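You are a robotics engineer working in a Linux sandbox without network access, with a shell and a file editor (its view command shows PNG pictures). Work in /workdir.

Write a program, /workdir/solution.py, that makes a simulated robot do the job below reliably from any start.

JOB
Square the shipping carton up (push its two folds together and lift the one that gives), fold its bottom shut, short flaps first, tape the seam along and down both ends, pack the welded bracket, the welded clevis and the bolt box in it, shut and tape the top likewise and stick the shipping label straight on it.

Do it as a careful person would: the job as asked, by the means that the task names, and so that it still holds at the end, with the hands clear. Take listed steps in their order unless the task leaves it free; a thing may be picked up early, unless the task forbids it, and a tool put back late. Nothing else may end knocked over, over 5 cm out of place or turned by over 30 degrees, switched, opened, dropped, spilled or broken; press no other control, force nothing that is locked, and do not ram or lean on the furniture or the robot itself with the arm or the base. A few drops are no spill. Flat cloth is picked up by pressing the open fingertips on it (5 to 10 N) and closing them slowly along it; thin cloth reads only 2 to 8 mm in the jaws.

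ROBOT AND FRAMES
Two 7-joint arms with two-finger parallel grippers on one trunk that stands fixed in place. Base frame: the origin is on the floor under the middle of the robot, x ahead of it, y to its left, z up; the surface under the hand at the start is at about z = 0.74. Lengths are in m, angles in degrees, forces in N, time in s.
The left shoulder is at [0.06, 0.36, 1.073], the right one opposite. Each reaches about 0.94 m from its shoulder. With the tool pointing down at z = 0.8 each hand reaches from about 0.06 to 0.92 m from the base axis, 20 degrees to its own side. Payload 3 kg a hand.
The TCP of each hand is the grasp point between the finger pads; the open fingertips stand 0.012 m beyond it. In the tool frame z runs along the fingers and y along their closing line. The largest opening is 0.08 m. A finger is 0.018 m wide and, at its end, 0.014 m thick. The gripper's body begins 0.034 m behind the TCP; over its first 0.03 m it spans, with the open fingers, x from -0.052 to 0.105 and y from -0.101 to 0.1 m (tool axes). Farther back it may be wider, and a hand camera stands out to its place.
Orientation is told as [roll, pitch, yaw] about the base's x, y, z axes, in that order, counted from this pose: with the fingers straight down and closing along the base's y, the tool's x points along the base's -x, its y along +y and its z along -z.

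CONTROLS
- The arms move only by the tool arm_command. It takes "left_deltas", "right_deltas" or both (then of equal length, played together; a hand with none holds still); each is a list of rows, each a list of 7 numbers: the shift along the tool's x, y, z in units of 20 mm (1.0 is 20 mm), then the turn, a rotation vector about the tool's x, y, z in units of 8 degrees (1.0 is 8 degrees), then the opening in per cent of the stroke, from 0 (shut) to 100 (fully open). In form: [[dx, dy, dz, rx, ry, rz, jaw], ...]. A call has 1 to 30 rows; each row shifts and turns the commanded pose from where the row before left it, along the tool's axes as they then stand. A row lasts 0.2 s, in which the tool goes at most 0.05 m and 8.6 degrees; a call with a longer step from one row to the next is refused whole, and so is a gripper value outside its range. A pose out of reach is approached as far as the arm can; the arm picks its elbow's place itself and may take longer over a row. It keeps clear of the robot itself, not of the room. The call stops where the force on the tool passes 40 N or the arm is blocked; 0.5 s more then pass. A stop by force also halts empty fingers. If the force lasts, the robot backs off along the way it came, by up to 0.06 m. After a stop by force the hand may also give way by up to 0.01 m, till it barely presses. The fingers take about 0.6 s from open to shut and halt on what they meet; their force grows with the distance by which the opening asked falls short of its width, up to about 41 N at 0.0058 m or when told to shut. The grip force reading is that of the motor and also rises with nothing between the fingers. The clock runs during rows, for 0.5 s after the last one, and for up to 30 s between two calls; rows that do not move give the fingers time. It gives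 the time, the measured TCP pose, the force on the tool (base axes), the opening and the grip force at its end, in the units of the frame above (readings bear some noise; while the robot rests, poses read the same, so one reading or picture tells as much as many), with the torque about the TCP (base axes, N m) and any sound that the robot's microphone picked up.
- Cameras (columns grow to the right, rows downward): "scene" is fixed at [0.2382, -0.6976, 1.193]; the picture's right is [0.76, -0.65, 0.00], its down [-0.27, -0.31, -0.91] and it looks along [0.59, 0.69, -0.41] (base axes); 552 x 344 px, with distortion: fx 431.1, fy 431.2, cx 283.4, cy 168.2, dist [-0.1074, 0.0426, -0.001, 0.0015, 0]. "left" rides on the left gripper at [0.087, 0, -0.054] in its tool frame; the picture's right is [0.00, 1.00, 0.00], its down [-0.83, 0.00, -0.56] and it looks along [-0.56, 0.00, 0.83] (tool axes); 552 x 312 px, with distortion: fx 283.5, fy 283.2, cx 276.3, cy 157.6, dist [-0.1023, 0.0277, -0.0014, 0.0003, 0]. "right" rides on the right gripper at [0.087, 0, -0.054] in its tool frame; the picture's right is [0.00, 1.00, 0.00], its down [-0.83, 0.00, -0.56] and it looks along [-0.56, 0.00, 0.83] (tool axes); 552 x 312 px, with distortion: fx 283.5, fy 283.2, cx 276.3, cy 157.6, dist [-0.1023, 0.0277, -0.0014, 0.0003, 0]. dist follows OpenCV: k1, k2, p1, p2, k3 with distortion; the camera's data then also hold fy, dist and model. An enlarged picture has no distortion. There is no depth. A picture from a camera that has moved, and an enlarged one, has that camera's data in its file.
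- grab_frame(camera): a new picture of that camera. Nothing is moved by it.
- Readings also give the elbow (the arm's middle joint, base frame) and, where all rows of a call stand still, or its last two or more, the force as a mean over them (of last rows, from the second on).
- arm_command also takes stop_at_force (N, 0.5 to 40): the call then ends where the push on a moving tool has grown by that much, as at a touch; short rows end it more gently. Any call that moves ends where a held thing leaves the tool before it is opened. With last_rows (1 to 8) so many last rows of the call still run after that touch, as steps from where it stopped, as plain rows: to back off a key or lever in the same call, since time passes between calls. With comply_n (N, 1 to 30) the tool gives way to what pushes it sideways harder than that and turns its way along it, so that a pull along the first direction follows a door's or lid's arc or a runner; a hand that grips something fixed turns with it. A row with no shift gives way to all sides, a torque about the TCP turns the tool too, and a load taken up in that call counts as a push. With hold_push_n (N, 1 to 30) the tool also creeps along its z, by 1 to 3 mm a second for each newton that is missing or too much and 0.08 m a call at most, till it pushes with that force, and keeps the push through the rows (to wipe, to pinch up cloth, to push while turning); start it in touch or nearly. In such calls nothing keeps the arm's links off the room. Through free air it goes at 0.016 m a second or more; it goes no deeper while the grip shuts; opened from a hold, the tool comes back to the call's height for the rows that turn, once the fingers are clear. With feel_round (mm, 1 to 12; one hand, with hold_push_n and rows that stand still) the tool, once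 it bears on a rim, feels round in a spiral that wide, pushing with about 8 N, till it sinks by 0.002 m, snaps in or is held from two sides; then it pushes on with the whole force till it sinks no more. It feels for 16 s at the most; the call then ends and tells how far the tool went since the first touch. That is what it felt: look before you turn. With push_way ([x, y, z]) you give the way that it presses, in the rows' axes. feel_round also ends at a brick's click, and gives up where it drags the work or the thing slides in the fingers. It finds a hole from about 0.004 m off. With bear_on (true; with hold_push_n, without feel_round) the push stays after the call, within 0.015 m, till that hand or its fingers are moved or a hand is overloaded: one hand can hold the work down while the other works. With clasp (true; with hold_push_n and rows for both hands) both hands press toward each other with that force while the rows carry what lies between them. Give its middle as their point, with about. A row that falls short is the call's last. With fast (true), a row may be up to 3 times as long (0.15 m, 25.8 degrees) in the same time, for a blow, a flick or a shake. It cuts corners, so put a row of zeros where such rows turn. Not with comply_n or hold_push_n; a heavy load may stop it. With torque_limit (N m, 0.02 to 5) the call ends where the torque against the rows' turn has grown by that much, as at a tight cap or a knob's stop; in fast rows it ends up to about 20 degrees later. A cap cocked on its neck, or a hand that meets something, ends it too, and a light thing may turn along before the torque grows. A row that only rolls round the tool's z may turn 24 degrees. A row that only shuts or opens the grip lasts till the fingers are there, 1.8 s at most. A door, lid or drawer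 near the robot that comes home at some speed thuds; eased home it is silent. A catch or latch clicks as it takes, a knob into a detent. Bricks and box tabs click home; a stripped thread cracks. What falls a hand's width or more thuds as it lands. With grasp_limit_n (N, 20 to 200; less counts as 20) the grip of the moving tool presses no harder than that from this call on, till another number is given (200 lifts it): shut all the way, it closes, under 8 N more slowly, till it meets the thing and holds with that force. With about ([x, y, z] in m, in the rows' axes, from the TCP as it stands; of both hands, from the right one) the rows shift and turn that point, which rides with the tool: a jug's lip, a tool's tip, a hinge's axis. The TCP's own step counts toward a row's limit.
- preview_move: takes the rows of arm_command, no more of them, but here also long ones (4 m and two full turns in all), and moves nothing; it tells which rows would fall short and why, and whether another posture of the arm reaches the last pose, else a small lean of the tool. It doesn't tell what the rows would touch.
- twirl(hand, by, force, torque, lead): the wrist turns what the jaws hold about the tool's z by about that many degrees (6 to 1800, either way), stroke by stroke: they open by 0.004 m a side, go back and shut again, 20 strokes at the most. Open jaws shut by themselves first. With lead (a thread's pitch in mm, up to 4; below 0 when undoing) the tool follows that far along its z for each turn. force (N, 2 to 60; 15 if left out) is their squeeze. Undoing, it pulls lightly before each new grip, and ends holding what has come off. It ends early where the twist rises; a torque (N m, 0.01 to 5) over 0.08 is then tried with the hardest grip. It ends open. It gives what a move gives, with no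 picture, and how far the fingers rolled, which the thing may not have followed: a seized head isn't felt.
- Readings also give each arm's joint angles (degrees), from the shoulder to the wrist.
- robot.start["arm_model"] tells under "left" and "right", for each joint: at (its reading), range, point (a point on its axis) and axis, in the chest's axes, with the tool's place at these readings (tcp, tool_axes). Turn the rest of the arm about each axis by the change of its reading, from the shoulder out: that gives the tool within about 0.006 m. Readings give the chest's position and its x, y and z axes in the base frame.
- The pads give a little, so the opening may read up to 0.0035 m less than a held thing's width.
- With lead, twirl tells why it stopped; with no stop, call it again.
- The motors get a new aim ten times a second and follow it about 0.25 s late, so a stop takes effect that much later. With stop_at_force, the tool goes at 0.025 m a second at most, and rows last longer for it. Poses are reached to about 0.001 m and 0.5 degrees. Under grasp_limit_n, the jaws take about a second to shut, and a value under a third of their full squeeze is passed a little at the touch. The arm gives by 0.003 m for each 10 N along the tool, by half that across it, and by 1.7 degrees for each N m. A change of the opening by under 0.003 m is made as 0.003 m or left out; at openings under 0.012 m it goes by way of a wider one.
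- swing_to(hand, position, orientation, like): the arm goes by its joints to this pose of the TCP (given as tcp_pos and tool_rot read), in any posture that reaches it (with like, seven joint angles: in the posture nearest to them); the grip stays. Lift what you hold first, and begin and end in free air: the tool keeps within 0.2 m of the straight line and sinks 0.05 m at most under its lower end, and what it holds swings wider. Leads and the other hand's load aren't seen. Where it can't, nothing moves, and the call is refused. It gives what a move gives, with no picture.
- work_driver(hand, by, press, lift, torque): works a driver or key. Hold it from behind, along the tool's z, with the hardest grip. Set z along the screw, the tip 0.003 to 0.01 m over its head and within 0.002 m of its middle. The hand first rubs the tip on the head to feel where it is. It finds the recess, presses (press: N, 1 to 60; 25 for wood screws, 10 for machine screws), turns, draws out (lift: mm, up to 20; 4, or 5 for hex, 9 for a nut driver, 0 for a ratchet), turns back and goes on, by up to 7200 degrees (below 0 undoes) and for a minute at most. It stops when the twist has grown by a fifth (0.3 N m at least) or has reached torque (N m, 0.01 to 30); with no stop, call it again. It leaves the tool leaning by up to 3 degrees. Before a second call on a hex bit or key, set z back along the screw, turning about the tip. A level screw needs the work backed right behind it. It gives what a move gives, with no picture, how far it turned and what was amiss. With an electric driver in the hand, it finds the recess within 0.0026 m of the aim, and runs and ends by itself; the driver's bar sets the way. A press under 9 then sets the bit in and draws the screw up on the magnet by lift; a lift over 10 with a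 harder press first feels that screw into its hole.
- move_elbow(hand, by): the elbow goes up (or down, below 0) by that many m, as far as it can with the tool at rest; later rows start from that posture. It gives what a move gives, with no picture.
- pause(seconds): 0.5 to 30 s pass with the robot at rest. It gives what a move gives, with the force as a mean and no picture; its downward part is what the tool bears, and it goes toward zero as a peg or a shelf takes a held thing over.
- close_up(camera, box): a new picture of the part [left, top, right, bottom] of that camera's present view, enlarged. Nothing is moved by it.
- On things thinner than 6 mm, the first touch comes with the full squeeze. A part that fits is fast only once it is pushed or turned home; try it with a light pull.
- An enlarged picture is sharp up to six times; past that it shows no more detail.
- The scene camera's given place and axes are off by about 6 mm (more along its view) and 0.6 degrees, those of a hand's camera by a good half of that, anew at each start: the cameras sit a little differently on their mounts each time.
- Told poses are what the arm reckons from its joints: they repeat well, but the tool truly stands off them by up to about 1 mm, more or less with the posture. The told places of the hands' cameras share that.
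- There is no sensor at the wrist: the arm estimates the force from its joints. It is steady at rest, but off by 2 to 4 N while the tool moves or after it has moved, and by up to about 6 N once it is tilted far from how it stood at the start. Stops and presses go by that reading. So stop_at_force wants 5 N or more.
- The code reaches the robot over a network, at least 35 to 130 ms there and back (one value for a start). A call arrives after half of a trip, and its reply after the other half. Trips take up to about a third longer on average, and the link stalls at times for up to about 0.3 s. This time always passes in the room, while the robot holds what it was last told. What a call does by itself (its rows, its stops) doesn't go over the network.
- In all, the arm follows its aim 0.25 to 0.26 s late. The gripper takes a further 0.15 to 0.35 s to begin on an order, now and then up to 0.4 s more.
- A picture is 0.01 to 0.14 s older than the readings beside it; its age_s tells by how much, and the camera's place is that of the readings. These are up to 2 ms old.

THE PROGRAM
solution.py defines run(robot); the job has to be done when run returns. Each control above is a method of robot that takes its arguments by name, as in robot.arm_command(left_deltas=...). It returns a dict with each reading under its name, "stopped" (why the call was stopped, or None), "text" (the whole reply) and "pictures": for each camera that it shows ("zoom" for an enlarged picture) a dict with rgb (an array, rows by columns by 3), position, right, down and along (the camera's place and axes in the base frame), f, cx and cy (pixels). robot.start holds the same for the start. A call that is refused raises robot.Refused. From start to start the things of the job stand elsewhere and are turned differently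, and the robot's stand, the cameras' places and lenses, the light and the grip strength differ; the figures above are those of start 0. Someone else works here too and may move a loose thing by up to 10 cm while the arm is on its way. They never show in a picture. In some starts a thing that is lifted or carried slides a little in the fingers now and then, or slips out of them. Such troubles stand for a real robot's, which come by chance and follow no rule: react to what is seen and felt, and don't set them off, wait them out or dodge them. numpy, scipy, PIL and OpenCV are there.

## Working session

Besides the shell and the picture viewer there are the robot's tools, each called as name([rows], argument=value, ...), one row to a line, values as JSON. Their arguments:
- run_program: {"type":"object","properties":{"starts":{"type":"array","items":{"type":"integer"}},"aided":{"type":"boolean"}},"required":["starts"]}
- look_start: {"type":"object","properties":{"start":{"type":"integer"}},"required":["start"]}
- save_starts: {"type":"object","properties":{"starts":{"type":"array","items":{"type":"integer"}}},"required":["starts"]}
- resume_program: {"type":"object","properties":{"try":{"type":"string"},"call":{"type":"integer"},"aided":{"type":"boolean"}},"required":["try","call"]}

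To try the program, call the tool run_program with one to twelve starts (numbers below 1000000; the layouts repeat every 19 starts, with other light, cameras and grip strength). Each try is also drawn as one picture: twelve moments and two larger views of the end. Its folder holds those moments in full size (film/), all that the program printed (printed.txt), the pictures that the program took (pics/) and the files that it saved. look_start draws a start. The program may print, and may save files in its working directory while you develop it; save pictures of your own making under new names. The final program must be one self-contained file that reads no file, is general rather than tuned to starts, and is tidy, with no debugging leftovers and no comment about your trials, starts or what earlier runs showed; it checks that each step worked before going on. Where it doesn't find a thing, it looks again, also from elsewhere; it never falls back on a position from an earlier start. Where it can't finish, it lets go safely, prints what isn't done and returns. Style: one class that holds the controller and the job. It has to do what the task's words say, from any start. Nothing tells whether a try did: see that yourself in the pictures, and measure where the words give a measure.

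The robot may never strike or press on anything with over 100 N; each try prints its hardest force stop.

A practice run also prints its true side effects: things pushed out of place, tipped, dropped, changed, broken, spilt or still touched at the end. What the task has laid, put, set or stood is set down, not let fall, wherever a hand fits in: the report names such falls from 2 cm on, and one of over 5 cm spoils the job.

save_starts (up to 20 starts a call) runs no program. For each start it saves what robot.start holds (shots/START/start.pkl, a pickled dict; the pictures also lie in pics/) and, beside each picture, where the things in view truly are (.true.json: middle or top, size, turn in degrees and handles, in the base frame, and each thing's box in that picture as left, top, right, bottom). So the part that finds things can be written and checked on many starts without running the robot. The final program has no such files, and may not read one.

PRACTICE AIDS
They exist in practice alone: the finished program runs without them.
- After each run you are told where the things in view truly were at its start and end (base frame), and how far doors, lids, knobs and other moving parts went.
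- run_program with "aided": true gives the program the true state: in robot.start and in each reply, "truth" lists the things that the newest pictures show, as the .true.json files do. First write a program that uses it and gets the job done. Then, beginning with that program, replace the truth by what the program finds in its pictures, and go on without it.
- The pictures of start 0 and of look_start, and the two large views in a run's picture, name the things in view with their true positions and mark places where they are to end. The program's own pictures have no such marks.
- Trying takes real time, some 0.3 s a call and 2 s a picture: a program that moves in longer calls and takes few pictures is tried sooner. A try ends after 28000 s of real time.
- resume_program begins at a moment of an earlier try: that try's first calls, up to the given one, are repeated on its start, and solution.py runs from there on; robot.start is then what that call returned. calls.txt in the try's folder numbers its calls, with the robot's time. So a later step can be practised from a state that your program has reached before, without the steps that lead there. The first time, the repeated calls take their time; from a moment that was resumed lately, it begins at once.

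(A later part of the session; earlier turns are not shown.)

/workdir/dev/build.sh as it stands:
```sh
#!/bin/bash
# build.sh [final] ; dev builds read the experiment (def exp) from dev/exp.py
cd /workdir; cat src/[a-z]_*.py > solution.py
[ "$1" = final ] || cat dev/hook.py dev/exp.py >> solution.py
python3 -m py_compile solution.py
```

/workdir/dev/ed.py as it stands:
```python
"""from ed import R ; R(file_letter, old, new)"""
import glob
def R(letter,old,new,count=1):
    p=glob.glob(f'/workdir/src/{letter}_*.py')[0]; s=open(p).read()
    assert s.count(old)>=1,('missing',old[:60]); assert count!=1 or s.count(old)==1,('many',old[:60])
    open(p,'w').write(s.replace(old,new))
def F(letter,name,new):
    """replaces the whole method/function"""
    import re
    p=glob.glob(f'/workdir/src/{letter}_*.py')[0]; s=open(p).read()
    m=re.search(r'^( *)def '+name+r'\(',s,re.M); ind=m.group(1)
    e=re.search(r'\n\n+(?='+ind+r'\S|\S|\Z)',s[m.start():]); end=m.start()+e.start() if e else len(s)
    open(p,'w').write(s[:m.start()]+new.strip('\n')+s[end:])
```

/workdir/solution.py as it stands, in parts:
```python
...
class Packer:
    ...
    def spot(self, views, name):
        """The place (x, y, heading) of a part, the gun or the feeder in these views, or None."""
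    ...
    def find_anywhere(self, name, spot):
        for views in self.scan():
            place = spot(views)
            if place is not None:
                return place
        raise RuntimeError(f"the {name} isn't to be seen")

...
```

```bash
cd /workdir; cat src/e_parts.py; sed -n 240,264p src/f_job.py; cat dev/fallen.py
```

```text
    # ------------------------------------------------------------------ handling the parts

    def clearance(self, points, *but):
        """How far the points keep from the bounding boxes of all things but the named ones."""
        gap = 1.0
        for name, place in self.places.items():
            if name not in but:
                local = (points - [place[0], place[1], TABLE]) @ turn(UP, place[2])
                for solid in BOUNDS.get(name) or CARTON_BOUNDS[self.level]:
                    gap = min(gap, np.maximum(solid.min(axis=0) - local, local - solid.max(axis=0)).max(axis=1).min())
        return gap

    def opening(self, name):
        return 0.04 if name == "gun" else 0.08 if name in self.tipped else PARTS[name][0] + 0.026

    def room(self, side, pose, name):
        """The clearance of a hand that is opened for the named part, at that pose and on its way there."""
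        if not self.reaches(side, pose, 0.004):
            return -1.0
        points = hand_points(pose, self.opening(name))
        return min(points[:, 2].min() - TABLE,
                   *(self.clearance(points + UP * height, name) for height in (0, 0.04, 0.08)))

    def grasps(self, name, place, packing):
        """Poses that hold a part across its width, the plainest first; for packing, it has to hang low from them."""
        _, deep, shallow = PARTS[name]
        if name in self.tipped:
            ways = [(0, 0.772, 0, askew, 0) for askew in (0, 15, -15, 90)]
        elif not packing:
            slide = 0.006 if name == "clevis" else 0.02
            ways = [(lean, height, aside, askew, cant) for askew, cant in ((0, 0), (12, 0), (-12, 0), (0, 9), (0, -9))
                    for aside in (0, slide, -slide) for lean in (0, 20, -20, 35)
                    for height in (deep, shallow - (abs(lean) + abs(cant)) / 3000)]
        elif name == "bolt box":
            ways = [(30, 0.778, 0.025, 0, 0), (-30, 0.778, -0.025, 0, 0)]
        else:
            ways = [(0, shallow, 0, 0, 0)]
        return [(np.array([*place[:2], height]) + way(azimuth) * aside,
                 turn(way(azimuth), cant) @ hand(azimuth + askew, lean))
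                for lean, height, aside, askew, cant in ways
                for azimuth in 180 + wrap(place[2], 180) + np.array([0, 180])]

    def best_grasp(self, side, name, place, packing):
        """The first grasp with ample room, else the one with the most; None if there is no room."""
        best, most = None, 0.0015
        for pose in self.grasps(name, place, packing):
            gap = self.room(side, pose, name)
            if gap > most:
                best, most = pose, gap
            if gap > 0.009:
                break
        return best

    def pick(self, side, name, packing):
        """Takes a part up after a last look from close above it; gives the grasp, or None if there is none now."""
        for _ in range(5):
            pose = self.best_grasp(side, name, self.places[name], packing)
            if pose is None:
                return None
            self.jaw[side] = 100
            self.travel({side: raised(pose, 0.11)}, 0.98)
            before, tipped, place = self.places[name], name in self.tipped, self.spot([self.shoot(side)], name)
            self.places[name] = self.find(name, side) if place is None else place
            if place is None or np.hypot(*(place - before)[:2]) > 0.012 or tipped != (name in self.tipped):
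                continue
            spin = turn(UP, np.clip(wrap(place[2] - before[2], 180), -15, 15))
            pose = spin @ (pose[0] - [*before[:2], 0]) + [*place[:2], 0], spin @ pose[1]
            self.go(side, raised(pose, 0.06), jaw=self.opening(name) / 0.0008)
            if not self.go(side, pose, stop_at_force=12):
                width = self.grip(side, 0)
                if width > 0.003 if tipped else abs(width - PARTS[name][0] + 0.001) < 0.004:
                    self.carried = side, name, pose
                    self.shift(side, UP * 0.03, step=0.01)
                    return pose
            self.grip(side, self.opening(name) / 0.0008)
            self.shift(side, UP * 0.1)
        raise RuntimeError(f"the {name} can't be gripped")

    def carry_height(self, name, start, end):
        """The least height of the TCP at which the hand and the part in it pass over all things between two poses."""
        bulk = np.vstack([disc(0, 0, 0.055, [TABLE - start[0][2]]),
                          *(hand_points((0, pose[1]), 0.04)[::5] for pose in (start, end))])
        points = (np.linspace(start[0], end[0], 12)[:, None] + bulk).reshape(-1, 3)
        return start[0][2] + next((lift for lift in (0.03, 0.06, 0.1)
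                                   if self.clearance(points + UP * lift, name) > 0.012), 0.19)

    def free_spot(self, side, name, grasp, least_y):
        """A roomy place left of least_y where this hand can put the part, best in reach of the right hand."""
        place, choices = self.places[name], []
        spin = turn(UP, wrap(200 - bearing(grasp[1][:, 0])))
        heading = wrap(place[2] + bearing(spin[:, 0]), 180)
        for x in np.arange(self.front_edge + 0.045, 0.86, 0.025):
            for y in np.arange(least_y, self.left_edge - 0.04, 0.02):
                pose = spin @ (grasp[0] - [*place[:2], 0]) + [x, y, 0], spin @ grasp[1]
                if self.reaches(side, pose, 0.015):
                    space = self.clearance(np.array([[x, y, TABLE]]), name)
                    handy = any(self.reaches("right", each, 0.015) for each in self.grasps(name, (x, y, heading), True))
                    bonus = handy * (0.05 if self.level == ON_BOTTOM else 0.012)
                    choices.append((min(space, 0.075) + bonus + 0.002 * y - 0.002 * x, pose, (x, y, heading)))
        for _, pose, spot in sorted(choices, key=lambda choice: -choice[0]):
            if self.room(side, pose, name) > 0.003:
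                if self.level != ON_BOTTOM or self.best_grasp("right", name, spot, True):
                    return pose, np.array(spot)
        return None

    def relay(self, name, least_y):
        """Moves a part to a free spot left of least_y."""
        for side in SIGN:
            grasp = self.best_grasp(side, name, self.places[name], False)
            if grasp is None or self.free_spot(side, name, grasp, least_y) is None:
                continue
            self.rest(OTHER[side])
            grasp = self.pick(side, name, False)
            if grasp is not None:
                pose, spot = self.free_spot(side, name, grasp, least_y) or (grasp, self.places[name])
                self.travel({side: raised(pose, 0.03)}, self.carry_height(name, grasp, pose), step=0.035)
                self.places[name] = spot
                self.set_down(pose)
                return
        raise RuntimeError(f"no hand can move the {name}")

    def clear_parts(self, least_y):
        """Moves the parts that are in the way of the work on the carton, as far as a hand gets at them."""
        def clear(place):
            return place[0] > 0.79 or place[1] > least_y - (0.06 if place[0] > self.front_edge + 0.15 else 0.01)

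        for name in sorted(PARTS, key=lambda name: -self.places[name][1]):
            if not clear(self.places[name]):
                with suppress(RuntimeError):
                    self.repeat(lambda: self.relay(name, least_y), lambda: clear(self.find(name, "left")))

        outward = np.array([cos(normal), sin(normal)])
        frame = np.array([[-sin(pitch), cos(pitch)], [cos(pitch), sin(pitch)]])
        lever = frame @ (point - [self.gun_slide, 0])
        across = np.array([-lever[1], lever[0]])
        give = force * (0.00042 * outward + 0.022 * across * (across @ outward))
        x, h = np.array([x, h]) - give - lever
        rotation = axes(UP * cos(pitch) - way(self.heading) * sin(pitch), way(self.heading + 90))
        return self.at(x, y, h + 0.0005), turn(rotation[:, 1], -GUN_LEAN) @ rotation

    def grip_handle(self, grasp):
        self.jaw["right"] = 100
        self.travel({"right": raised(grasp, 0.06)}, 0.92)
        if self.go("right", grasp, stop_at_force=12) or abs(self.grip("right", 0) - HANDLE) > 0.003:
            raise RuntimeError("the tape gun's handle isn't in the jaws")

    @staticmethod
    def gun_grasp(place):
        return placed([GUN_GRIP], place)[0], hand(place[2] + 180, GUN_LEAN)

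    def take_gun(self):
        """Grips the gun by its handle and lifts it."""
        grasp = self.gun_grasp(self.places["gun"])
        self.grip_handle(grasp)
        self.carried, self.gun_slide = ("right", "gun", grasp), 0.0
        self.shift("right", UP * 0.03, step=0.015)
import sys,pickle,glob,cv2,numpy as np,importlib.util,os
src=''.join(open(p).read() for p in sorted(glob.glob('/workdir/src/[a-z]_*.py'))); exec(src)
np.set_printoptions(precision=3,suppress=True,linewidth=200)
class Fake:
    def grab_frame(s,camera): return {'pictures':{camera:s.p}}
def cases():
    out=[]
    for f in sorted(glob.glob('/workdir/runs/*/shots.pkl')):
        D=pickle.load(open(f,'rb')); seen=[]
        for n,c,st,p,t,w in D['shots']:
            g=t.get('red tape gun')
            if c=='right' and g and abs(g.get('tilt') or 0)>30 and g['centre'][2]<0.84 and st['right_width']<0.081 and abs(st['right_width']-.022)>.0015:
                key=tuple(np.round([*g['centre'],*st['right_tcp_pos']],1))
                if key in seen: continue
                seen.append(key); out.append((f.split('/')[-2],n,st,p,g,D['grey'],D['mount']))
    return out
if not os.path.exists('/tmp/fallen.pkl'): pickle.dump(cases(),open('/tmp/fallen.pkl','wb'))
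C=pickle.load(open('/tmp/fallen.pkl','rb'))
def one(c):
    run,n,st,p,g,grey,mount=c
    r=Fake(); r.start=st; r.p={**p,'rgb':cv2.imdecode(p['rgb'],1)}; j=Packer(r); j.grey=grey; j.mount=mount; j.gun_home=np.zeros(3)
    v=j.shoot('right'); ms=[]; s=j.search
    def search(*a,**k): x=s(*a,**k); ms.append(round(float(x[1]),2)); return x
    j.search=search
    pl=j.spot([v],'gun'); px=j.project(v,np.array([g['centre']]))[0]
    ok=pl is not None and np.hypot(*(pl[:2]-g['centre'][:2]))<.04 and abs(wrap(pl[2]-g['yaw']))<15 and j.tipped.get('gun')==('upturned' if g['tilt']>135 else 'on edge')
    return ok,pl is None,f"{run} {n} truth {g['centre']} {g['yaw']} {g['tilt']} px {px.round()} -> {pl} {j.tipped.get('gun')} {ms}"
if __name__=='__main__':
    from multiprocessing import Pool
    cv2.setNumThreads(1)
    R=Pool(8).map(one,C)
    for ok,none,s in R:
        if not ok or len(sys.argv)>1: print('ok ' if ok else 'NONE' if none else 'BAD',s)
    print(sum(r[0] for r in R),'ok',sum(r[1] for r in R),'none of',len(R))
```

```bash
cd /workdir/dev; python3 - <<'EOF'
from ed import *
R('d','''            self.places[name] = self.find_anywhere(name, lambda views: self.spot(views, name))
        raise''','''            before = self.places.get(name)
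            place = self.places[name] = self.find_anywhere(name, lambda views: self.spot(views, name))
            if name in self.tipped and np.hypot(*(place - before)[:2]) < 0.03:
                return place
        raise''')
EOF
cd /workdir; cp -r src /tmp/src_118; dev/build.sh final; awk 'length>120{print FILENAME": "FNR}' solution.py; python3 -m pyflakes solution.py 2>&1 | head; wc -l solution.py; grep -n "print\|open(" solution.py
```

```text
python3.13: No module named pyflakes
1593 solution.py
1586:                print(f"Stopped, since {trouble}. Not done: " + ", ".join(name for name, _ in steps[index:]))
```

run_program(starts=[400,401,402,403,404,405,406,407,408,409,410,411], aided=false)

```text
start 400: the program ran to its end; ended at 826 s after 391 calls; force stops 0; side effects: none; picture: runs/118_start400/film.png
truly, at the start (base frame, m): shipping carton middle [0.743, -0.088, 0.742], turned -95.0 degrees; welded bracket middle [0.848, 0.288, 0.759], turned -32.0 degrees; shipping carton inside top [0.699, -0.083, 0.818], turned -95.0 degrees; welded clevis middle [0.751, 0.363, 0.759], turned -174.0 degrees; bolt box middle [0.693, 0.172, 0.756], turned 154.0 degrees; shipping label middle [0.893, 0.136, 0.815], turned -80.0 degrees; shipping carton back bottom flap middle [0.64, -0.228, 0.751], turned to 0.0 degrees (shut 90.0, open 0.0); shipping carton right bottom flap middle [0.641, -0.264, 0.744], turned to -0.0 degrees (shut 90.0, open 0.0); shipping carton front bottom flap middle [0.655, -0.079, 0.742], turned to 0.0 degrees (shut 90.0, open 0.0); shipping carton left bottom flap middle [0.662, -0.045, 0.748], turned to 0.0 degrees (shut 90.0, open 0.0); shipping carton back wall middle [0.729, -0.237, 0.751], turned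 to 178.0 degrees (shut 90.0, open 0.0); shipping carton left wall middle [0.747, -0.053, 0.748], turned to 2.0 degrees (shut 90.0, open 0.0); shipping carton back top flap middle [0.817, -0.245, 0.751], turned to 0.0 degrees (shut 90.0, open 0.0); shipping carton front top flap middle [0.832, -0.096, 0.742], turned to 0.0 degrees (shut 90.0, open 0.0); shipping carton left top flap middle [0.831, -0.061, 0.748], turned to 0.0 degrees (shut 90.0, open 0.0)
truly, at the end (base frame, m): shipping carton middle [0.664, -0.266, 0.792], turned 172.0 degrees; shipping label middle [0.676, -0.19, 0.845], turned -98.0 degrees; shipping carton front top flap middle [0.669, -0.228, 0.843], turned to 90.2 degrees (shut 90.0, open 0.0); shipping carton right top flap middle [0.599, -0.178, 0.839], turned to 89.9 degrees (shut 90.0, open 0.0); shipping carton right wall middle [0.561, -0.175, 0.792], turned to 87.5 degrees (shut 90.0, open 0.0); shipping carton left top flap middle [0.744, -0.201, 0.839], turned to 89.9 degrees (shut 90.0, open 0.0)
truly, parts that move: shipping carton back bottom flap turns from 90 (shut) to 0 (open) degrees: 0 at the start, -1.3 to 90.3 on the way, 90 at the end; shipping carton right bottom flap turns from 90 (shut) to 0 (open) degrees: -0 at the start, -0 to 119.3 on the way, 89.7 at the end; shipping carton front bottom flap turns from 90 (shut) to 0 (open) degrees: 0 at the start, -1.3 to 90.3 on the way, 90 at the end; shipping carton left bottom flap turns from 90 (shut) to 0 (open) degrees: 0 at the start, 0 to 117 on the way, 89.7 at the end; shipping carton back wall turns from 90 (shut) to 0 (open) degrees: 178 at the start, 45 to 178 on the way, 92.5 at the end; shipping carton left wall turns from 90 (shut) to 0 (open) degrees: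 2 at the start, 2 to 135 on the way, 87.5 at the end; shipping carton back top flap turns from 90 (shut) to 0 (open) degrees: 0 at the start, -143 to 90.3 on the way, 90.2 at the end; shipping carton front top flap turns from 90 (shut) to 0 (open) degrees: 0 at the start, -142.7 to 90.3 on the way, 90.2 at the end

start 401: the program ran to its end; ended at 834 s after 395 calls; force stops 0; side effects: none; picture: runs/118_start401/film.png
truly, at the start (base frame, m): shipping carton middle [0.779, -0.292, 0.742], turned -101.0 degrees; welded bracket middle [0.726, -0.062, 0.759], turned -101.0 degrees; shipping carton inside top [0.735, -0.284, 0.818], turned -101.0 degrees; welded clevis middle [0.606, 0.076, 0.759], turned -38.0 degrees; bolt box middle [0.615, -0.074, 0.756], turned 27.0 degrees; shipping label middle [0.82, -0.06, 0.815], turned -90.0 degrees; shipping carton back bottom flap middle [0.664, -0.423, 0.751], turned to 0.0 degrees (shut 90.0, open 0.0); shipping carton front bottom flap middle [0.692, -0.276, 0.742], turned to 0.0 degrees (shut 90.0, open 0.0); shipping carton left bottom flap middle [0.702, -0.242, 0.748], turned to 0.0 degrees (shut 90.0, open 0.0); shipping carton right bottom flap middle [0.661, -0.458, 0.744], turned to -0.0 degrees (shut 90.0, open 0.0); shipping carton back wall middle [0.751, -0.439, 0.751], turned to 178.0 degrees (shut 90.0, open 0.0); shipping carton left wall middle [0.785, -0.258, 0.748], turned to 2.0 degrees (shut 90.0, open 0.0); shipping carton right wall middle [0.745, -0.474, 0.744], turned to 2.0 degrees (shut 90.0, open 0.0)
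truly, at the end (base frame, m): shipping carton middle [0.66, -0.348, 0.792], turned 171.0 degrees; shipping label middle [0.665, -0.274, 0.845], turned -99.0 degrees; shipping carton front top flap middle [0.666, -0.311, 0.843], turned to 90.2 degrees (shut 90.0, open 0.0); shipping carton right top flap middle [0.596, -0.26, 0.839], turned to 89.9 degrees (shut 90.0, open 0.0); shipping carton right wall middle [0.558, -0.255, 0.792], turned to 87.4 degrees (shut 90.0, open 0.0); shipping carton back top flap middle [0.671, -0.233, 0.843], turned to 90.2 degrees (shut 90.0, open 0.0); shipping carton left top flap middle [0.741, -0.284, 0.839], turned to 89.9 degrees (shut 90.0, open 0.0); red tape gun middle [0.747, -0.653, 0.769], turned 10.0 degrees; shipping carton left wall middle [0.779, -0.288, 0.792], turned to 87.4 degrees (shut 90.0, open 0.0); shipping carton back wall middle [0.677, -0.196, 0.792], turned to 92.6 degrees (shut 90.0, open 0.0)
truly, parts that move: shipping carton back bottom flap turns from 90 (shut) to 0 (open) degrees: 0 at the start, -2 to 90.2 on the way, 90 at the end; shipping carton front bottom flap turns from 90 (shut) to 0 (open) degrees: 0 at the start, -1.5 to 90.3 on the way, 90 at the end; shipping carton left bottom flap turns from 90 (shut) to 0 (open) degrees: 0 at the start, 0 to 111.4 on the way, 89.7 at the end; shipping carton right bottom flap turns from 90 (shut) to 0 (open) degrees: -0 at the start, -0 to 119 on the way, 89.7 at the end; shipping carton back wall turns from 90 (shut) to 0 (open) degrees: 178 at the start, 45 to 178 on the way, 92.6 at the end; shipping carton left wall turns from 90 (shut) to 0 (open) degrees: 2 at the start, 2 to 135 on the way, 87.4 at the end; shipping carton right wall turns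 from 90 (shut) to 0 (open) degrees: 2 at the start, 2 to 135 on the way, 87.4 at the end; shipping carton back top flap turns from 90 (shut) to 0 (open) degrees: 0 at the start, -142.5 to 90.3 on the way, 90.2 at the end

start 402: the program ran to its end; ended at 863 s after 413 calls; force stops 0; side effects: none; picture: runs/118_start402/film.png
truly, at the start (base frame, m): shipping carton middle [0.73, -0.175, 0.742], turned -90.0 degrees; welded bracket middle [0.704, -0.008, 0.759], turned 169.0 degrees; shipping carton inside top [0.685, -0.175, 0.818], turned -90.0 degrees; welded clevis middle [0.646, 0.166, 0.759], turned 1.0 degrees; bolt box middle [0.571, 0.069, 0.756], turned -69.0 degrees; shipping label middle [0.82, 0.04, 0.815], turned -90.0 degrees; shipping carton back bottom flap middle [0.641, -0.325, 0.751], turned to 0.0 degrees (shut 90.0, open 0.0); shipping carton front bottom flap middle [0.641, -0.175, 0.742], turned to 0.0 degrees (shut 90.0, open 0.0); shipping carton left bottom flap middle [0.645, -0.14, 0.748], turned to 0.0 degrees (shut 90.0, open 0.0); shipping carton right bottom flap middle [0.645, -0.36, 0.744], turned to -0.0 degrees (shut 90.0, open 0.0); shipping carton back wall middle [0.73, -0.325, 0.751], turned to 178.0 degrees (shut 90.0, open 0.0); shipping carton left wall middle [0.73, -0.14, 0.748], turned to 2.0 degrees (shut 90.0, open 0.0); shipping carton back top flap middle [0.819, -0.325, 0.751], turned to 0.0 degrees (shut 90.0, open 0.0); shipping carton front top flap middle [0.819, -0.175, 0.742], turned to 0.0 degrees (shut 90.0, open 0.0); label feeder middle [0.846, 0.04, 0.777], turned -90.0 degrees; shipping carton left top flap middle [0.815, -0.14, 0.748], turned to 0.0 degrees (shut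 90.0, open 0.0)
truly, at the end (base frame, m): shipping carton middle [0.667, -0.334, 0.792], turned 172.0 degrees; shipping label middle [0.673, -0.256, 0.845], turned -97.0 degrees; shipping carton front top flap middle [0.673, -0.296, 0.843], turned to 90.2 degrees (shut 90.0, open 0.0); shipping carton right top flap middle [0.602, -0.245, 0.839], turned to 89.9 degrees (shut 90.0, open 0.0); shipping carton right wall middle [0.564, -0.241, 0.792], turned to 87.4 degrees (shut 90.0, open 0.0); shipping carton back top flap middle [0.677, -0.218, 0.843], turned to 90.2 degrees (shut 90.0, open 0.0); red tape gun middle [0.751, -0.558, 0.769], turned 9.0 degrees
truly, parts that move: shipping carton back bottom flap turns from 90 (shut) to 0 (open) degrees: 0 at the start, -0.7 to 90.3 on the way, 90 at the end; shipping carton front bottom flap turns from 90 (shut) to 0 (open) degrees: 0 at the start, -0.8 to 90.3 on the way, 90 at the end; shipping carton left bottom flap turns from 90 (shut) to 0 (open) degrees: 0 at the start, 0 to 117 on the way, 89.7 at the end; shipping carton right bottom flap turns from 90 (shut) to 0 (open) degrees: -0 at the start, -0 to 113.5 on the way, 89.7 at the end; shipping carton back wall turns from 90 (shut) to 0 (open) degrees: 178 at the start, 45 to 178 on the way, 92.6 at the end; shipping carton left wall turns from 90 (shut) to 0 (open) degrees: 2 at the start, 2 to 135 on the way, 87.4 at the end; shipping carton back top flap turns from 90 (shut) to 0 (open) degrees: 0 at the start, -143.1 to 90.3 on the way, 90.2 at the end; shipping carton front top flap turns from 90 (shut) to 0 (open) degrees: 0 at the start, -142.6 to 90.3 on the way, 90.2 at the end

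start 403: the program ran to its end; ended at 872 s after 404 calls; force stops 0; side effects: none; picture: runs/118_start403/film.png
truly, at the start (base frame, m): shipping carton middle [0.697, -0.172, 0.742], turned -73.0 degrees; welded bracket middle [0.654, 0.191, 0.759], turned -88.0 degrees; shipping carton inside top [0.654, -0.185, 0.818], turned -73.0 degrees; welded clevis middle [0.767, 0.252, 0.759], turned -128.0 degrees; bolt box middle [0.582, 0.013, 0.756], turned -92.0 degrees; shipping label middle [0.743, 0.062, 0.815], turned -118.0 degrees; shipping carton front bottom flap middle [0.612, -0.198, 0.742], turned to 0.0 degrees (shut 90.0, open 0.0); shipping carton left bottom flap middle [0.605, -0.164, 0.748], turned to 0.0 degrees (shut 90.0, open 0.0); shipping carton back bottom flap middle [0.656, -0.342, 0.751], turned to 0.0 degrees (shut 90.0, open 0.0); shipping carton right bottom flap middle [0.67, -0.374, 0.744], turned to -0.0 degrees (shut 90.0, open 0.0); shipping carton left wall middle [0.686, -0.139, 0.748], turned to 2.0 degrees (shut 90.0, open 0.0); shipping carton back wall middle [0.741, -0.315, 0.751], turned to 178.0 degrees (shut 90.0, open 0.0); label feeder middle [0.766, 0.05, 0.777], turned -118.0 degrees; shipping carton left top flap middle [0.767, -0.113, 0.748], turned to 0.0 degrees (shut 90.0, open 0.0); shipping carton front top flap middle [0.782, -0.146, 0.742], turned to 0.0 degrees (shut 90.0, open 0.0); shipping carton back top flap middle [0.826, -0.289, 0.751], turned to 0.0 degrees (shut 90.0, open 0.0)
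truly, at the end (base frame, m): shipping carton middle [0.662, -0.34, 0.792], turned 172.0 degrees; shipping label middle [0.671, -0.264, 0.845], turned -99.0 degrees; shipping carton front top flap middle [0.668, -0.302, 0.843], turned to 90.2 degrees (shut 90.0, open 0.0); shipping carton right top flap middle [0.598, -0.251, 0.839], turned to 89.9 degrees (shut 90.0, open 0.0); shipping carton right wall middle [0.56, -0.247, 0.792], turned to 87.4 degrees (shut 90.0, open 0.0); shipping carton back top flap middle [0.673, -0.225, 0.843], turned to 90.2 degrees (shut 90.0, open 0.0); red tape gun middle [0.741, -0.566, 0.769], turned 30.0 degrees; shipping carton left top flap middle [0.743, -0.276, 0.839], turned to 89.9 degrees (shut 90.0, open 0.0)
truly, parts that move: shipping carton front bottom flap turns from 90 (shut) to 0 (open) degrees: 0 at the start, -1.3 to 90.3 on the way, 90 at the end; shipping carton left bottom flap turns from 90 (shut) to 0 (open) degrees: 0 at the start, 0 to 115.9 on the way, 89.7 at the end; shipping carton back bottom flap turns from 90 (shut) to 0 (open) degrees: 0 at the start, -1.4 to 90.3 on the way, 90 at the end; shipping carton right bottom flap turns from 90 (shut) to 0 (open) degrees: -0 at the start, -0 to 118.5 on the way, 89.7 at the end; shipping carton left wall turns from 90 (shut) to 0 (open) degrees: 2 at the start, 2 to 135 on the way, 87.4 at the end; shipping carton back wall turns from 90 (shut) to 0 (open) degrees: 178 at the start, 45 to 178 on the way, 92.6 at the end; shipping carton left top flap turns from 90 (shut) to 0 (open) degrees: 0 at the start, 0 to 118.2 on the way, 89.9 at the end; shipping carton front top flap turns from 90 (shut) to 0 (open) degrees: 0 at the start, -141.4 to 90.3 on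 the way, 90.2 at the end

start 404: the program ran to its end; ended at 823 s after 388 calls; force stops 0; side effects: none; picture: runs/118_start404/film.png
truly, at the start (base frame, m): welded bracket middle [0.687, -0.113, 0.759], turned -3.0 degrees; shipping carton inside top [0.67, -0.336, 0.818], turned -73.0 degrees; welded clevis middle [0.78, 0.083, 0.759], turned 149.0 degrees; bolt box middle [0.718, -0.015, 0.756], turned 123.0 degrees; shipping label middle [0.852, -0.087, 0.815], turned -106.0 degrees; shipping carton left bottom flap middle [0.621, -0.314, 0.748], turned to 0.0 degrees (shut 90.0, open 0.0); shipping carton front bottom flap middle [0.628, -0.349, 0.742], turned to 0.0 degrees (shut 90.0, open 0.0); shipping carton back bottom flap middle [0.672, -0.492, 0.751], turned to 0.0 degrees (shut 90.0, open 0.0); shipping carton left wall middle [0.702, -0.289, 0.748], turned to 2.0 degrees (shut 90.0, open 0.0); shipping carton right bottom flap middle [0.686, -0.525, 0.744], turned to -0.0 degrees (shut 90.0, open 0.0)
truly, at the end (base frame, m): shipping carton middle [0.665, -0.347, 0.792], turned 172.0 degrees; shipping label middle [0.669, -0.271, 0.845], turned -98.0 degrees; shipping carton front top flap middle [0.67, -0.31, 0.843], turned to 90.2 degrees (shut 90.0, open 0.0); shipping carton right top flap middle [0.6, -0.259, 0.839], turned to 89.9 degrees (shut 90.0, open 0.0); shipping carton right wall middle [0.562, -0.255, 0.792], turned to 87.5 degrees (shut 90.0, open 0.0); shipping carton back top flap middle [0.675, -0.232, 0.843], turned to 90.2 degrees (shut 90.0, open 0.0); shipping carton left top flap middle [0.745, -0.283, 0.839], turned to 89.9 degrees (shut 90.0, open 0.0); shipping carton front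 bottom flap middle [0.67, -0.31, 0.742], turned to 90.0 degrees (shut 90.0, open 0.0); red tape gun middle [0.755, -0.699, 0.769], turned 32.0 degrees; shipping carton left wall middle [0.783, -0.287, 0.792], turned to 87.5 degrees (shut 90.0, open 0.0); shipping carton back wall middle [0.68, -0.195, 0.792], turned to 92.5 degrees (shut 90.0, open 0.0)
truly, parts that move: shipping carton left bottom flap turns from 90 (shut) to 0 (open) degrees: 0 at the start, 0 to 118.1 on the way, 89.7 at the end; shipping carton front bottom flap turns from 90 (shut) to 0 (open) degrees: 0 at the start, -1.4 to 90.3 on the way, 90 at the end; shipping carton back bottom flap turns from 90 (shut) to 0 (open) degrees: 0 at the start, -1.3 to 90.3 on the way, 90 at the end; shipping carton left wall turns from 90 (shut) to 0 (open) degrees: 2 at the start, 2 to 135 on the way, 87.5 at the end; shipping carton right bottom flap turns from 90 (shut) to 0 (open) degrees: -0 at the start, -0 to 118.1 on the way, 89.7 at the end; shipping carton back wall turns from 90 (shut) to 0 (open) degrees: 178 at the start, 45 to 178 on the way, 92.5 at the end; shipping carton right wall turns from 90 (shut) to 0 (open) degrees: 2 at the start, 2 to 135 on the way, 87.5 at the end; shipping carton left top flap turns from 90 (shut) to 0 (open) degrees: 0 at the start, 0 to 118.5 on the way, 89.9 at the end

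start 405: the program ran to its end; ended at 821 s after 391 calls; force stops 0; side effects: none; picture: runs/118_start405/film.png
truly, at the start (base frame, m): shipping carton middle [0.675, -0.211, 0.742], turned -101.0 degrees; welded bracket middle [0.672, 0.165, 0.759], turned -119.0 degrees; shipping carton inside top [0.631, -0.203, 0.818], turned -101.0 degrees; welded clevis middle [0.675, -0.002, 0.759], turned 35.0 degrees; bolt box middle [0.816, 0.178, 0.756], turned 114.0 degrees; shipping label middle [0.83, -0.02, 0.815], turned -109.0 degrees; shipping carton back bottom flap middle [0.558, -0.341, 0.751], turned to 0.0 degrees (shut 90.0, open 0.0); shipping carton back wall middle [0.646, -0.358, 0.751], turned to 178.0 degrees (shut 90.0, open 0.0); shipping carton front bottom flap middle [0.587, -0.194, 0.742], turned to 0.0 degrees (shut 90.0, open 0.0); shipping carton left bottom flap middle [0.598, -0.16, 0.748], turned to 0.0 degrees (shut 90.0, open 0.0); shipping carton left wall middle [0.681, -0.177, 0.748], turned to 2.0 degrees (shut 90.0, open 0.0); shipping carton back top flap middle [0.733, -0.376, 0.751], turned to 0.0 degrees (shut 90.0, open 0.0); shipping carton front top flap middle [0.762, -0.229, 0.742], turned to 0.0 degrees (shut 90.0, open 0.0); shipping carton left top flap middle [0.765, -0.193, 0.748], turned to 0.0 degrees (shut 90.0, open 0.0); red tape gun middle [0.74, -0.57, 0.769], turned 29.0 degrees; label feeder middle [0.854, -0.028, 0.777], turned -109.0 degrees
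truly, at the end (base frame, m): shipping carton middle [0.667, -0.346, 0.792], turned 172.0 degrees; shipping label middle [0.67, -0.267, 0.845], turned -98.0 degrees; shipping carton front top flap middle [0.672, -0.308, 0.843], turned to 90.2 degrees (shut 90.0, open 0.0); shipping carton right top flap middle [0.601, -0.257, 0.839], turned to 89.9 degrees (shut 90.0, open 0.0); shipping carton right wall middle [0.563, -0.254, 0.792], turned to 87.4 degrees (shut 90.0, open 0.0); shipping carton back top flap middle [0.676, -0.23, 0.843], turned to 90.2 degrees (shut 90.0, open 0.0); shipping carton left top flap middle [0.747, -0.281, 0.839], turned to 89.9 degrees (shut 90.0, open 0.0); red tape gun middle [0.743, -0.564, 0.769], turned 29.0 degrees
truly, parts that move: shipping carton back bottom flap turns from 90 (shut) to 0 (open) degrees: 0 at the start, -1.5 to 90.3 on the way, 90 at the end; shipping carton back wall turns from 90 (shut) to 0 (open) degrees: 178 at the start, 45 to 178 on the way, 92.6 at the end; shipping carton front bottom flap turns from 90 (shut) to 0 (open) degrees: 0 at the start, -1.5 to 90.3 on the way, 90 at the end; shipping carton left bottom flap turns from 90 (shut) to 0 (open) degrees: 0 at the start, 0 to 116.4 on the way, 89.7 at the end; shipping carton left wall turns from 90 (shut) to 0 (open) degrees: 2 at the start, 2 to 135 on the way, 87.4 at the end; shipping carton back top flap turns from 90 (shut) to 0 (open) degrees: 0 at the start, -142.7 to 90.3 on the way, 90.2 at the end; shipping carton front top flap turns from 90 (shut) to 0 (open) degrees: 0 at the start, -142.9 to 90.3 on the way, 90.2 at the end; shipping carton left top flap turns from 90 (shut) to 0 (open) degrees: 0 at the start, 0 to 118.1 on the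 way, 89.9 at the end

start 406: the program ran to its end; ended at 955 s after 450 calls; force stops 0; side effects: welded clevis was let fall 2 cm into its place; picture: runs/118_start406/film.png
truly, at the start (base frame, m): shipping carton middle [0.695, -0.197, 0.742], turned -79.0 degrees; welded bracket middle [0.691, 0.17, 0.759], turned 160.0 degrees; shipping carton inside top [0.652, -0.205, 0.818], turned -79.0 degrees; welded clevis middle [0.806, 0.173, 0.759], turned -112.0 degrees; bolt box middle [0.676, 0.048, 0.756], turned 170.0 degrees; shipping label middle [0.764, 0.011, 0.815], turned -89.0 degrees; shipping carton back bottom flap middle [0.637, -0.361, 0.751], turned to 0.0 degrees (shut 90.0, open 0.0); shipping carton back wall middle [0.724, -0.344, 0.751], turned to 178.0 degrees (shut 90.0, open 0.0); shipping carton front bottom flap middle [0.608, -0.214, 0.742], turned to 0.0 degrees (shut 90.0, open 0.0); shipping carton left bottom flap middle [0.605, -0.178, 0.748], turned to 0.0 degrees (shut 90.0, open 0.0); shipping carton left wall middle [0.689, -0.162, 0.748], turned to 2.0 degrees (shut 90.0, open 0.0); shipping carton back top flap middle [0.811, -0.327, 0.751], turned to 0.0 degrees (shut 90.0, open 0.0); red tape gun middle [0.756, -0.524, 0.769], turned 15.0 degrees; shipping carton front top flap middle [0.783, -0.18, 0.742], turned to 0.0 degrees (shut 90.0, open 0.0); shipping carton left top flap middle [0.772, -0.146, 0.748], turned to 0.0 degrees (shut 90.0, open 0.0); label feeder middle [0.79, 0.012, 0.777], turned -89.0 degrees
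truly, at the end (base frame, m): shipping carton middle [0.667, -0.332, 0.792], turned 172.0 degrees; shipping label middle [0.679, -0.256, 0.845], turned -98.0 degrees; shipping carton front top flap middle [0.672, -0.294, 0.843], turned to 90.2 degrees (shut 90.0, open 0.0); shipping carton right top flap middle [0.602, -0.243, 0.839], turned to 89.9 degrees (shut 90.0, open 0.0); shipping carton right wall middle [0.564, -0.239, 0.792], turned to 87.4 degrees (shut 90.0, open 0.0); shipping carton back top flap middle [0.677, -0.216, 0.843], turned to 90.2 degrees (shut 90.0, open 0.0); shipping carton left top flap middle [0.747, -0.267, 0.839], turned to 89.9 degrees (shut 90.0, open 0.0); red tape gun middle [0.76, -0.523, 0.769], turned 14.0 degrees
truly, parts that move: shipping carton back bottom flap turns from 90 (shut) to 0 (open) degrees: 0 at the start, -2.6 to 90.3 on the way, 90 at the end; shipping carton back wall turns from 90 (shut) to 0 (open) degrees: 178 at the start, 45 to 178 on the way, 92.6 at the end; shipping carton front bottom flap turns from 90 (shut) to 0 (open) degrees: 0 at the start, -1.8 to 90.3 on the way, 90 at the end; shipping carton left bottom flap turns from 90 (shut) to 0 (open) degrees: 0 at the start, 0 to 109.4 on the way, 89.7 at the end; shipping carton left wall turns from 90 (shut) to 0 (open) degrees: 2 at the start, 2 to 135 on the way, 87.4 at the end; shipping carton back top flap turns from 90 (shut) to 0 (open) degrees: 0 at the start, -141.8 to 90.3 on the way, 90.2 at the end; shipping carton front top flap turns from 90 (shut) to 0 (open) degrees: 0 at the start, -142.2 to 90.3 on the way, 90.2 at the end; shipping carton left top flap turns from 90 (shut) to 0 (open) degrees: 0 at the start, 0 to 118.8 on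 the way, 89.9 at the end

start 407: the program ran to its end; ended at 846 s after 402 calls; force stops 0; side effects: welded bracket was let fall 2 cm into its place; picture: runs/118_start407/film.png
truly, at the start (base frame, m): shipping carton middle [0.722, -0.087, 0.742], turned -84.0 degrees; welded bracket middle [0.773, 0.327, 0.759], turned 53.0 degrees; shipping carton inside top [0.678, -0.092, 0.818], turned -84.0 degrees; welded clevis middle [0.59, 0.06, 0.759], turned 172.0 degrees; bolt box middle [0.649, 0.181, 0.756], turned -57.0 degrees; shipping label middle [0.803, 0.145, 0.815], turned -124.0 degrees; shipping carton back bottom flap middle [0.65, -0.246, 0.751], turned to 0.0 degrees (shut 90.0, open 0.0); shipping carton right bottom flap middle [0.658, -0.28, 0.744], turned to -0.0 degrees (shut 90.0, open 0.0); shipping carton front bottom flap middle [0.634, -0.097, 0.742], turned to 0.0 degrees (shut 90.0, open 0.0); shipping carton left bottom flap middle [0.634, -0.062, 0.748], turned to 0.0 degrees (shut 90.0, open 0.0); shipping carton back wall middle [0.738, -0.237, 0.751], turned to 178.0 degrees (shut 90.0, open 0.0); shipping carton right wall middle [0.742, -0.272, 0.744], turned to 2.0 degrees (shut 90.0, open 0.0); shipping carton left wall middle [0.719, -0.053, 0.748], turned to 2.0 degrees (shut 90.0, open 0.0); shipping carton back top flap middle [0.827, -0.227, 0.751], turned to 0.0 degrees (shut 90.0, open 0.0); shipping carton right top flap middle [0.827, -0.262, 0.744], turned to -0.0 degrees (shut 90.0, open 0.0); shipping carton front top flap middle [0.811, -0.078, 0.742], turned to 0.0 degrees (shut 90.0, open 0.0)
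truly, at the end (base frame, m): shipping carton middle [0.668, -0.268, 0.792], turned 173.0 degrees; shipping label middle [0.68, -0.189, 0.845], turned -97.0 degrees; shipping carton front top flap middle [0.673, -0.23, 0.843], turned to 90.2 degrees (shut 90.0, open 0.0); red tape gun middle [0.741, -0.491, 0.769], turned 0.0 degrees; shipping carton right top flap middle [0.601, -0.181, 0.839], turned to 90.0 degrees (shut 90.0, open 0.0); shipping carton right wall middle [0.563, -0.178, 0.792], turned to 87.5 degrees (shut 90.0, open 0.0)
truly, parts that move: shipping carton back bottom flap turns from 90 (shut) to 0 (open) degrees: 0 at the start, -0.7 to 90.3 on the way, 90 at the end; shipping carton right bottom flap turns from 90 (shut) to 0 (open) degrees: -0 at the start, -0 to 119.3 on the way, 89.7 at the end; shipping carton front bottom flap turns from 90 (shut) to 0 (open) degrees: 0 at the start, -2.3 to 90.3 on the way, 90 at the end; shipping carton left bottom flap turns from 90 (shut) to 0 (open) degrees: 0 at the start, 0 to 119.7 on the way, 89.7 at the end; shipping carton back wall turns from 90 (shut) to 0 (open) degrees: 178 at the start, 45 to 178 on the way, 92.5 at the end; shipping carton right wall turns from 90 (shut) to 0 (open) degrees: 2 at the start, 2 to 135 on the way, 87.5 at the end; shipping carton left wall turns from 90 (shut) to 0 (open) degrees: 2 at the start, 2 to 135 on the way, 87.5 at the end; shipping carton back top flap turns from 90 (shut) to 0 (open) degrees: 0 at the start, -142.9 to 90.3 on the way, 90.3 at the end

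start 408: the program ran to its end; ended at 873 s after 417 calls; force stops 0; side effects: none; picture: runs/118_start408/film.png
truly, at the start (base frame, m): shipping carton middle [0.73, -0.225, 0.742], turned -90.0 degrees; welded bracket middle [0.693, -0.057, 0.759], turned -128.0 degrees; shipping carton inside top [0.685, -0.225, 0.818], turned -90.0 degrees; welded clevis middle [0.646, 0.134, 0.759], turned -104.0 degrees; bolt box middle [0.768, 0.122, 0.756], turned 112.0 degrees; shipping label middle [0.82, -0.01, 0.815], turned -90.0 degrees; shipping carton back bottom flap middle [0.641, -0.375, 0.751], turned to 0.0 degrees (shut 90.0, open 0.0); shipping carton right bottom flap middle [0.645, -0.41, 0.744], turned to -0.0 degrees (shut 90.0, open 0.0); shipping carton back wall middle [0.73, -0.375, 0.751], turned to 178.0 degrees (shut 90.0, open 0.0); shipping carton right wall middle [0.73, -0.41, 0.744], turned to 2.0 degrees (shut 90.0, open 0.0); shipping carton front bottom flap middle [0.641, -0.225, 0.742], turned to 0.0 degrees (shut 90.0, open 0.0); shipping carton left bottom flap middle [0.645, -0.19, 0.748], turned to 0.0 degrees (shut 90.0, open 0.0); shipping carton left wall middle [0.73, -0.19, 0.748], turned to 2.0 degrees (shut 90.0, open 0.0); shipping carton back top flap middle [0.819, -0.375, 0.751], turned to 0.0 degrees (shut 90.0, open 0.0); shipping carton right top flap middle [0.815, -0.41, 0.744], turned to -0.0 degrees (shut 90.0, open 0.0); red tape gun middle [0.744, -0.606, 0.769], turned 10.0 degrees
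truly, at the end (base frame, m): shipping carton middle [0.665, -0.348, 0.792], turned 172.0 degrees; shipping label middle [0.674, -0.273, 0.845], turned -98.0 degrees; shipping carton front top flap middle [0.67, -0.31, 0.843], turned to 90.2 degrees (shut 90.0, open 0.0); shipping carton right top flap middle [0.6, -0.26, 0.839], turned to 89.9 degrees (shut 90.0, open 0.0); shipping carton right wall middle [0.562, -0.256, 0.792], turned to 87.5 degrees (shut 90.0, open 0.0); shipping carton back top flap middle [0.675, -0.233, 0.843], turned to 90.2 degrees (shut 90.0, open 0.0); shipping carton left top flap middle [0.745, -0.283, 0.839], turned to 89.9 degrees (shut 90.0, open 0.0); red tape gun middle [0.745, -0.604, 0.769], turned 10.0 degrees; shipping carton front bottom flap middle [0.67, -0.31, 0.742], turned to 90.0 degrees (shut 90.0, open 0.0)
truly, parts that move: shipping carton back bottom flap turns from 90 (shut) to 0 (open) degrees: 0 at the start, -1 to 90.3 on the way, 90 at the end; shipping carton right bottom flap turns from 90 (shut) to 0 (open) degrees: -0 at the start, -0 to 117.3 on the way, 89.7 at the end; shipping carton back wall turns from 90 (shut) to 0 (open) degrees: 178 at the start, 45 to 178 on the way, 92.5 at the end; shipping carton right wall turns from 90 (shut) to 0 (open) degrees: 2 at the start, 2 to 135 on the way, 87.5 at the end; shipping carton front bottom flap turns from 90 (shut) to 0 (open) degrees: 0 at the start, -1.1 to 90.3 on the way, 90 at the end; shipping carton left bottom flap turns from 90 (shut) to 0 (open) degrees: 0 at the start, 0 to 118.4 on the way, 89.7 at the end; shipping carton left wall turns from 90 (shut) to 0 (open) degrees: 2 at the start, 2 to 135 on the way, 87.5 at the end; shipping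 carton back top flap turns from 90 (shut) to 0 (open) degrees: 0 at the start, -141.1 to 90.3 on the way, 90.2 at the end

start 409: the program ran to its end; ended at 884 s after 416 calls; force stops 0; side effects: none; picture: runs/118_start409/film.png
truly, at the start (base frame, m): shipping carton middle [0.767, -0.164, 0.742], turned -101.0 degrees; welded bracket middle [0.672, 0.054, 0.759], turned 148.0 degrees; shipping carton inside top [0.723, -0.156, 0.818], turned -101.0 degrees; welded clevis middle [0.577, 0.12, 0.759], turned -111.0 degrees; bolt box middle [0.811, 0.175, 0.756], turned 39.0 degrees; shipping label middle [0.82, 0.04, 0.815], turned -90.0 degrees; label feeder middle [0.846, 0.04, 0.777], turned -90.0 degrees; shipping carton back bottom flap middle [0.651, -0.294, 0.751], turned to 0.0 degrees (shut 90.0, open 0.0); shipping carton right bottom flap middle [0.648, -0.33, 0.744], turned to -0.0 degrees (shut 90.0, open 0.0); shipping carton front bottom flap middle [0.68, -0.147, 0.742], turned to 0.0 degrees (shut 90.0, open 0.0); shipping carton back wall middle [0.738, -0.311, 0.751], turned to 178.0 degrees (shut 90.0, open 0.0); shipping carton left bottom flap middle [0.69, -0.114, 0.748], turned to 0.0 degrees (shut 90.0, open 0.0); shipping carton right wall middle [0.731, -0.346, 0.744], turned to 2.0 degrees (shut 90.0, open 0.0); shipping carton left wall middle [0.774, -0.13, 0.748], turned to 2.0 degrees (shut 90.0, open 0.0); shipping carton back top flap middle [0.825, -0.328, 0.751], turned to 0.0 degrees (shut 90.0, open 0.0); shipping carton right top flap middle [0.815, -0.362, 0.744], turned to -0.0 degrees (shut 90.0, open 0.0)
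truly, at the end (base frame, m): shipping carton middle [0.666, -0.333, 0.792], turned 172.0 degrees; shipping label middle [0.67, -0.257, 0.845], turned -99.0 degrees; shipping carton front top flap middle [0.671, -0.295, 0.843], turned to 90.2 degrees (shut 90.0, open 0.0); shipping carton right top flap middle [0.601, -0.244, 0.839], turned to 89.9 degrees (shut 90.0, open 0.0); shipping carton right wall middle [0.563, -0.24, 0.792], turned to 87.4 degrees (shut 90.0, open 0.0); shipping carton back top flap middle [0.676, -0.217, 0.843], turned to 90.2 degrees (shut 90.0, open 0.0); red tape gun middle [0.75, -0.557, 0.769], turned 9.0 degrees; shipping carton front bottom flap middle [0.671, -0.295, 0.742], turned to 90.0 degrees (shut 90.0, open 0.0)
truly, parts that move: shipping carton back bottom flap turns from 90 (shut) to 0 (open) degrees: 0 at the start, -1.5 to 90.3 on the way, 90 at the end; shipping carton right bottom flap turns from 90 (shut) to 0 (open) degrees: -0 at the start, -0 to 118.4 on the way, 89.7 at the end; shipping carton front bottom flap turns from 90 (shut) to 0 (open) degrees: 0 at the start, -1.5 to 90.3 on the way, 90 at the end; shipping carton back wall turns from 90 (shut) to 0 (open) degrees: 178 at the start, 45 to 178 on the way, 92.6 at the end; shipping carton left bottom flap turns from 90 (shut) to 0 (open) degrees: 0 at the start, 0 to 113.3 on the way, 89.7 at the end; shipping carton right wall turns from 90 (shut) to 0 (open) degrees: 2 at the start, 2 to 135 on the way, 87.4 at the end; shipping carton left wall turns from 90 (shut) to 0 (open) degrees: 2 at the start, 2 to 135 on the way, 87.4 at the end; shipping carton back top flap turns from 90 (shut) to 0 (open) degrees: 0 at the start, -142.9 to 90.3 on the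 way, 90.2 at the end

start 410: the program ran to its end; ended at 822 s after 384 calls; force stops 0; side effects: none; picture: runs/118_start410/film.png
truly, at the start (base frame, m): shipping carton middle [0.738, -0.197, 0.742], turned -110.0 degrees; welded bracket middle [0.693, 0.002, 0.759], turned -113.0 degrees; shipping carton inside top [0.697, -0.182, 0.818], turned -110.0 degrees; welded clevis middle [0.763, 0.276, 0.759], turned 50.0 degrees; bolt box middle [0.689, 0.154, 0.756], turned -27.0 degrees; shipping label middle [0.851, 0.047, 0.815], turned -93.0 degrees; shipping carton back bottom flap middle [0.604, -0.308, 0.751], turned to 0.0 degrees (shut 90.0, open 0.0); shipping carton right bottom flap middle [0.595, -0.342, 0.744], turned to -0.0 degrees (shut 90.0, open 0.0); shipping carton front bottom flap middle [0.655, -0.167, 0.742], turned to 0.0 degrees (shut 90.0, open 0.0); shipping carton back wall middle [0.687, -0.338, 0.751], turned to 178.0 degrees (shut 90.0, open 0.0); shipping carton left bottom flap middle [0.671, -0.135, 0.748], turned to 0.0 degrees (shut 90.0, open 0.0); label feeder middle [0.877, 0.046, 0.777], turned -93.0 degrees; shipping carton left wall middle [0.75, -0.164, 0.748], turned to 2.0 degrees (shut 90.0, open 0.0); shipping carton back top flap middle [0.77, -0.369, 0.751], turned to 0.0 degrees (shut 90.0, open 0.0)
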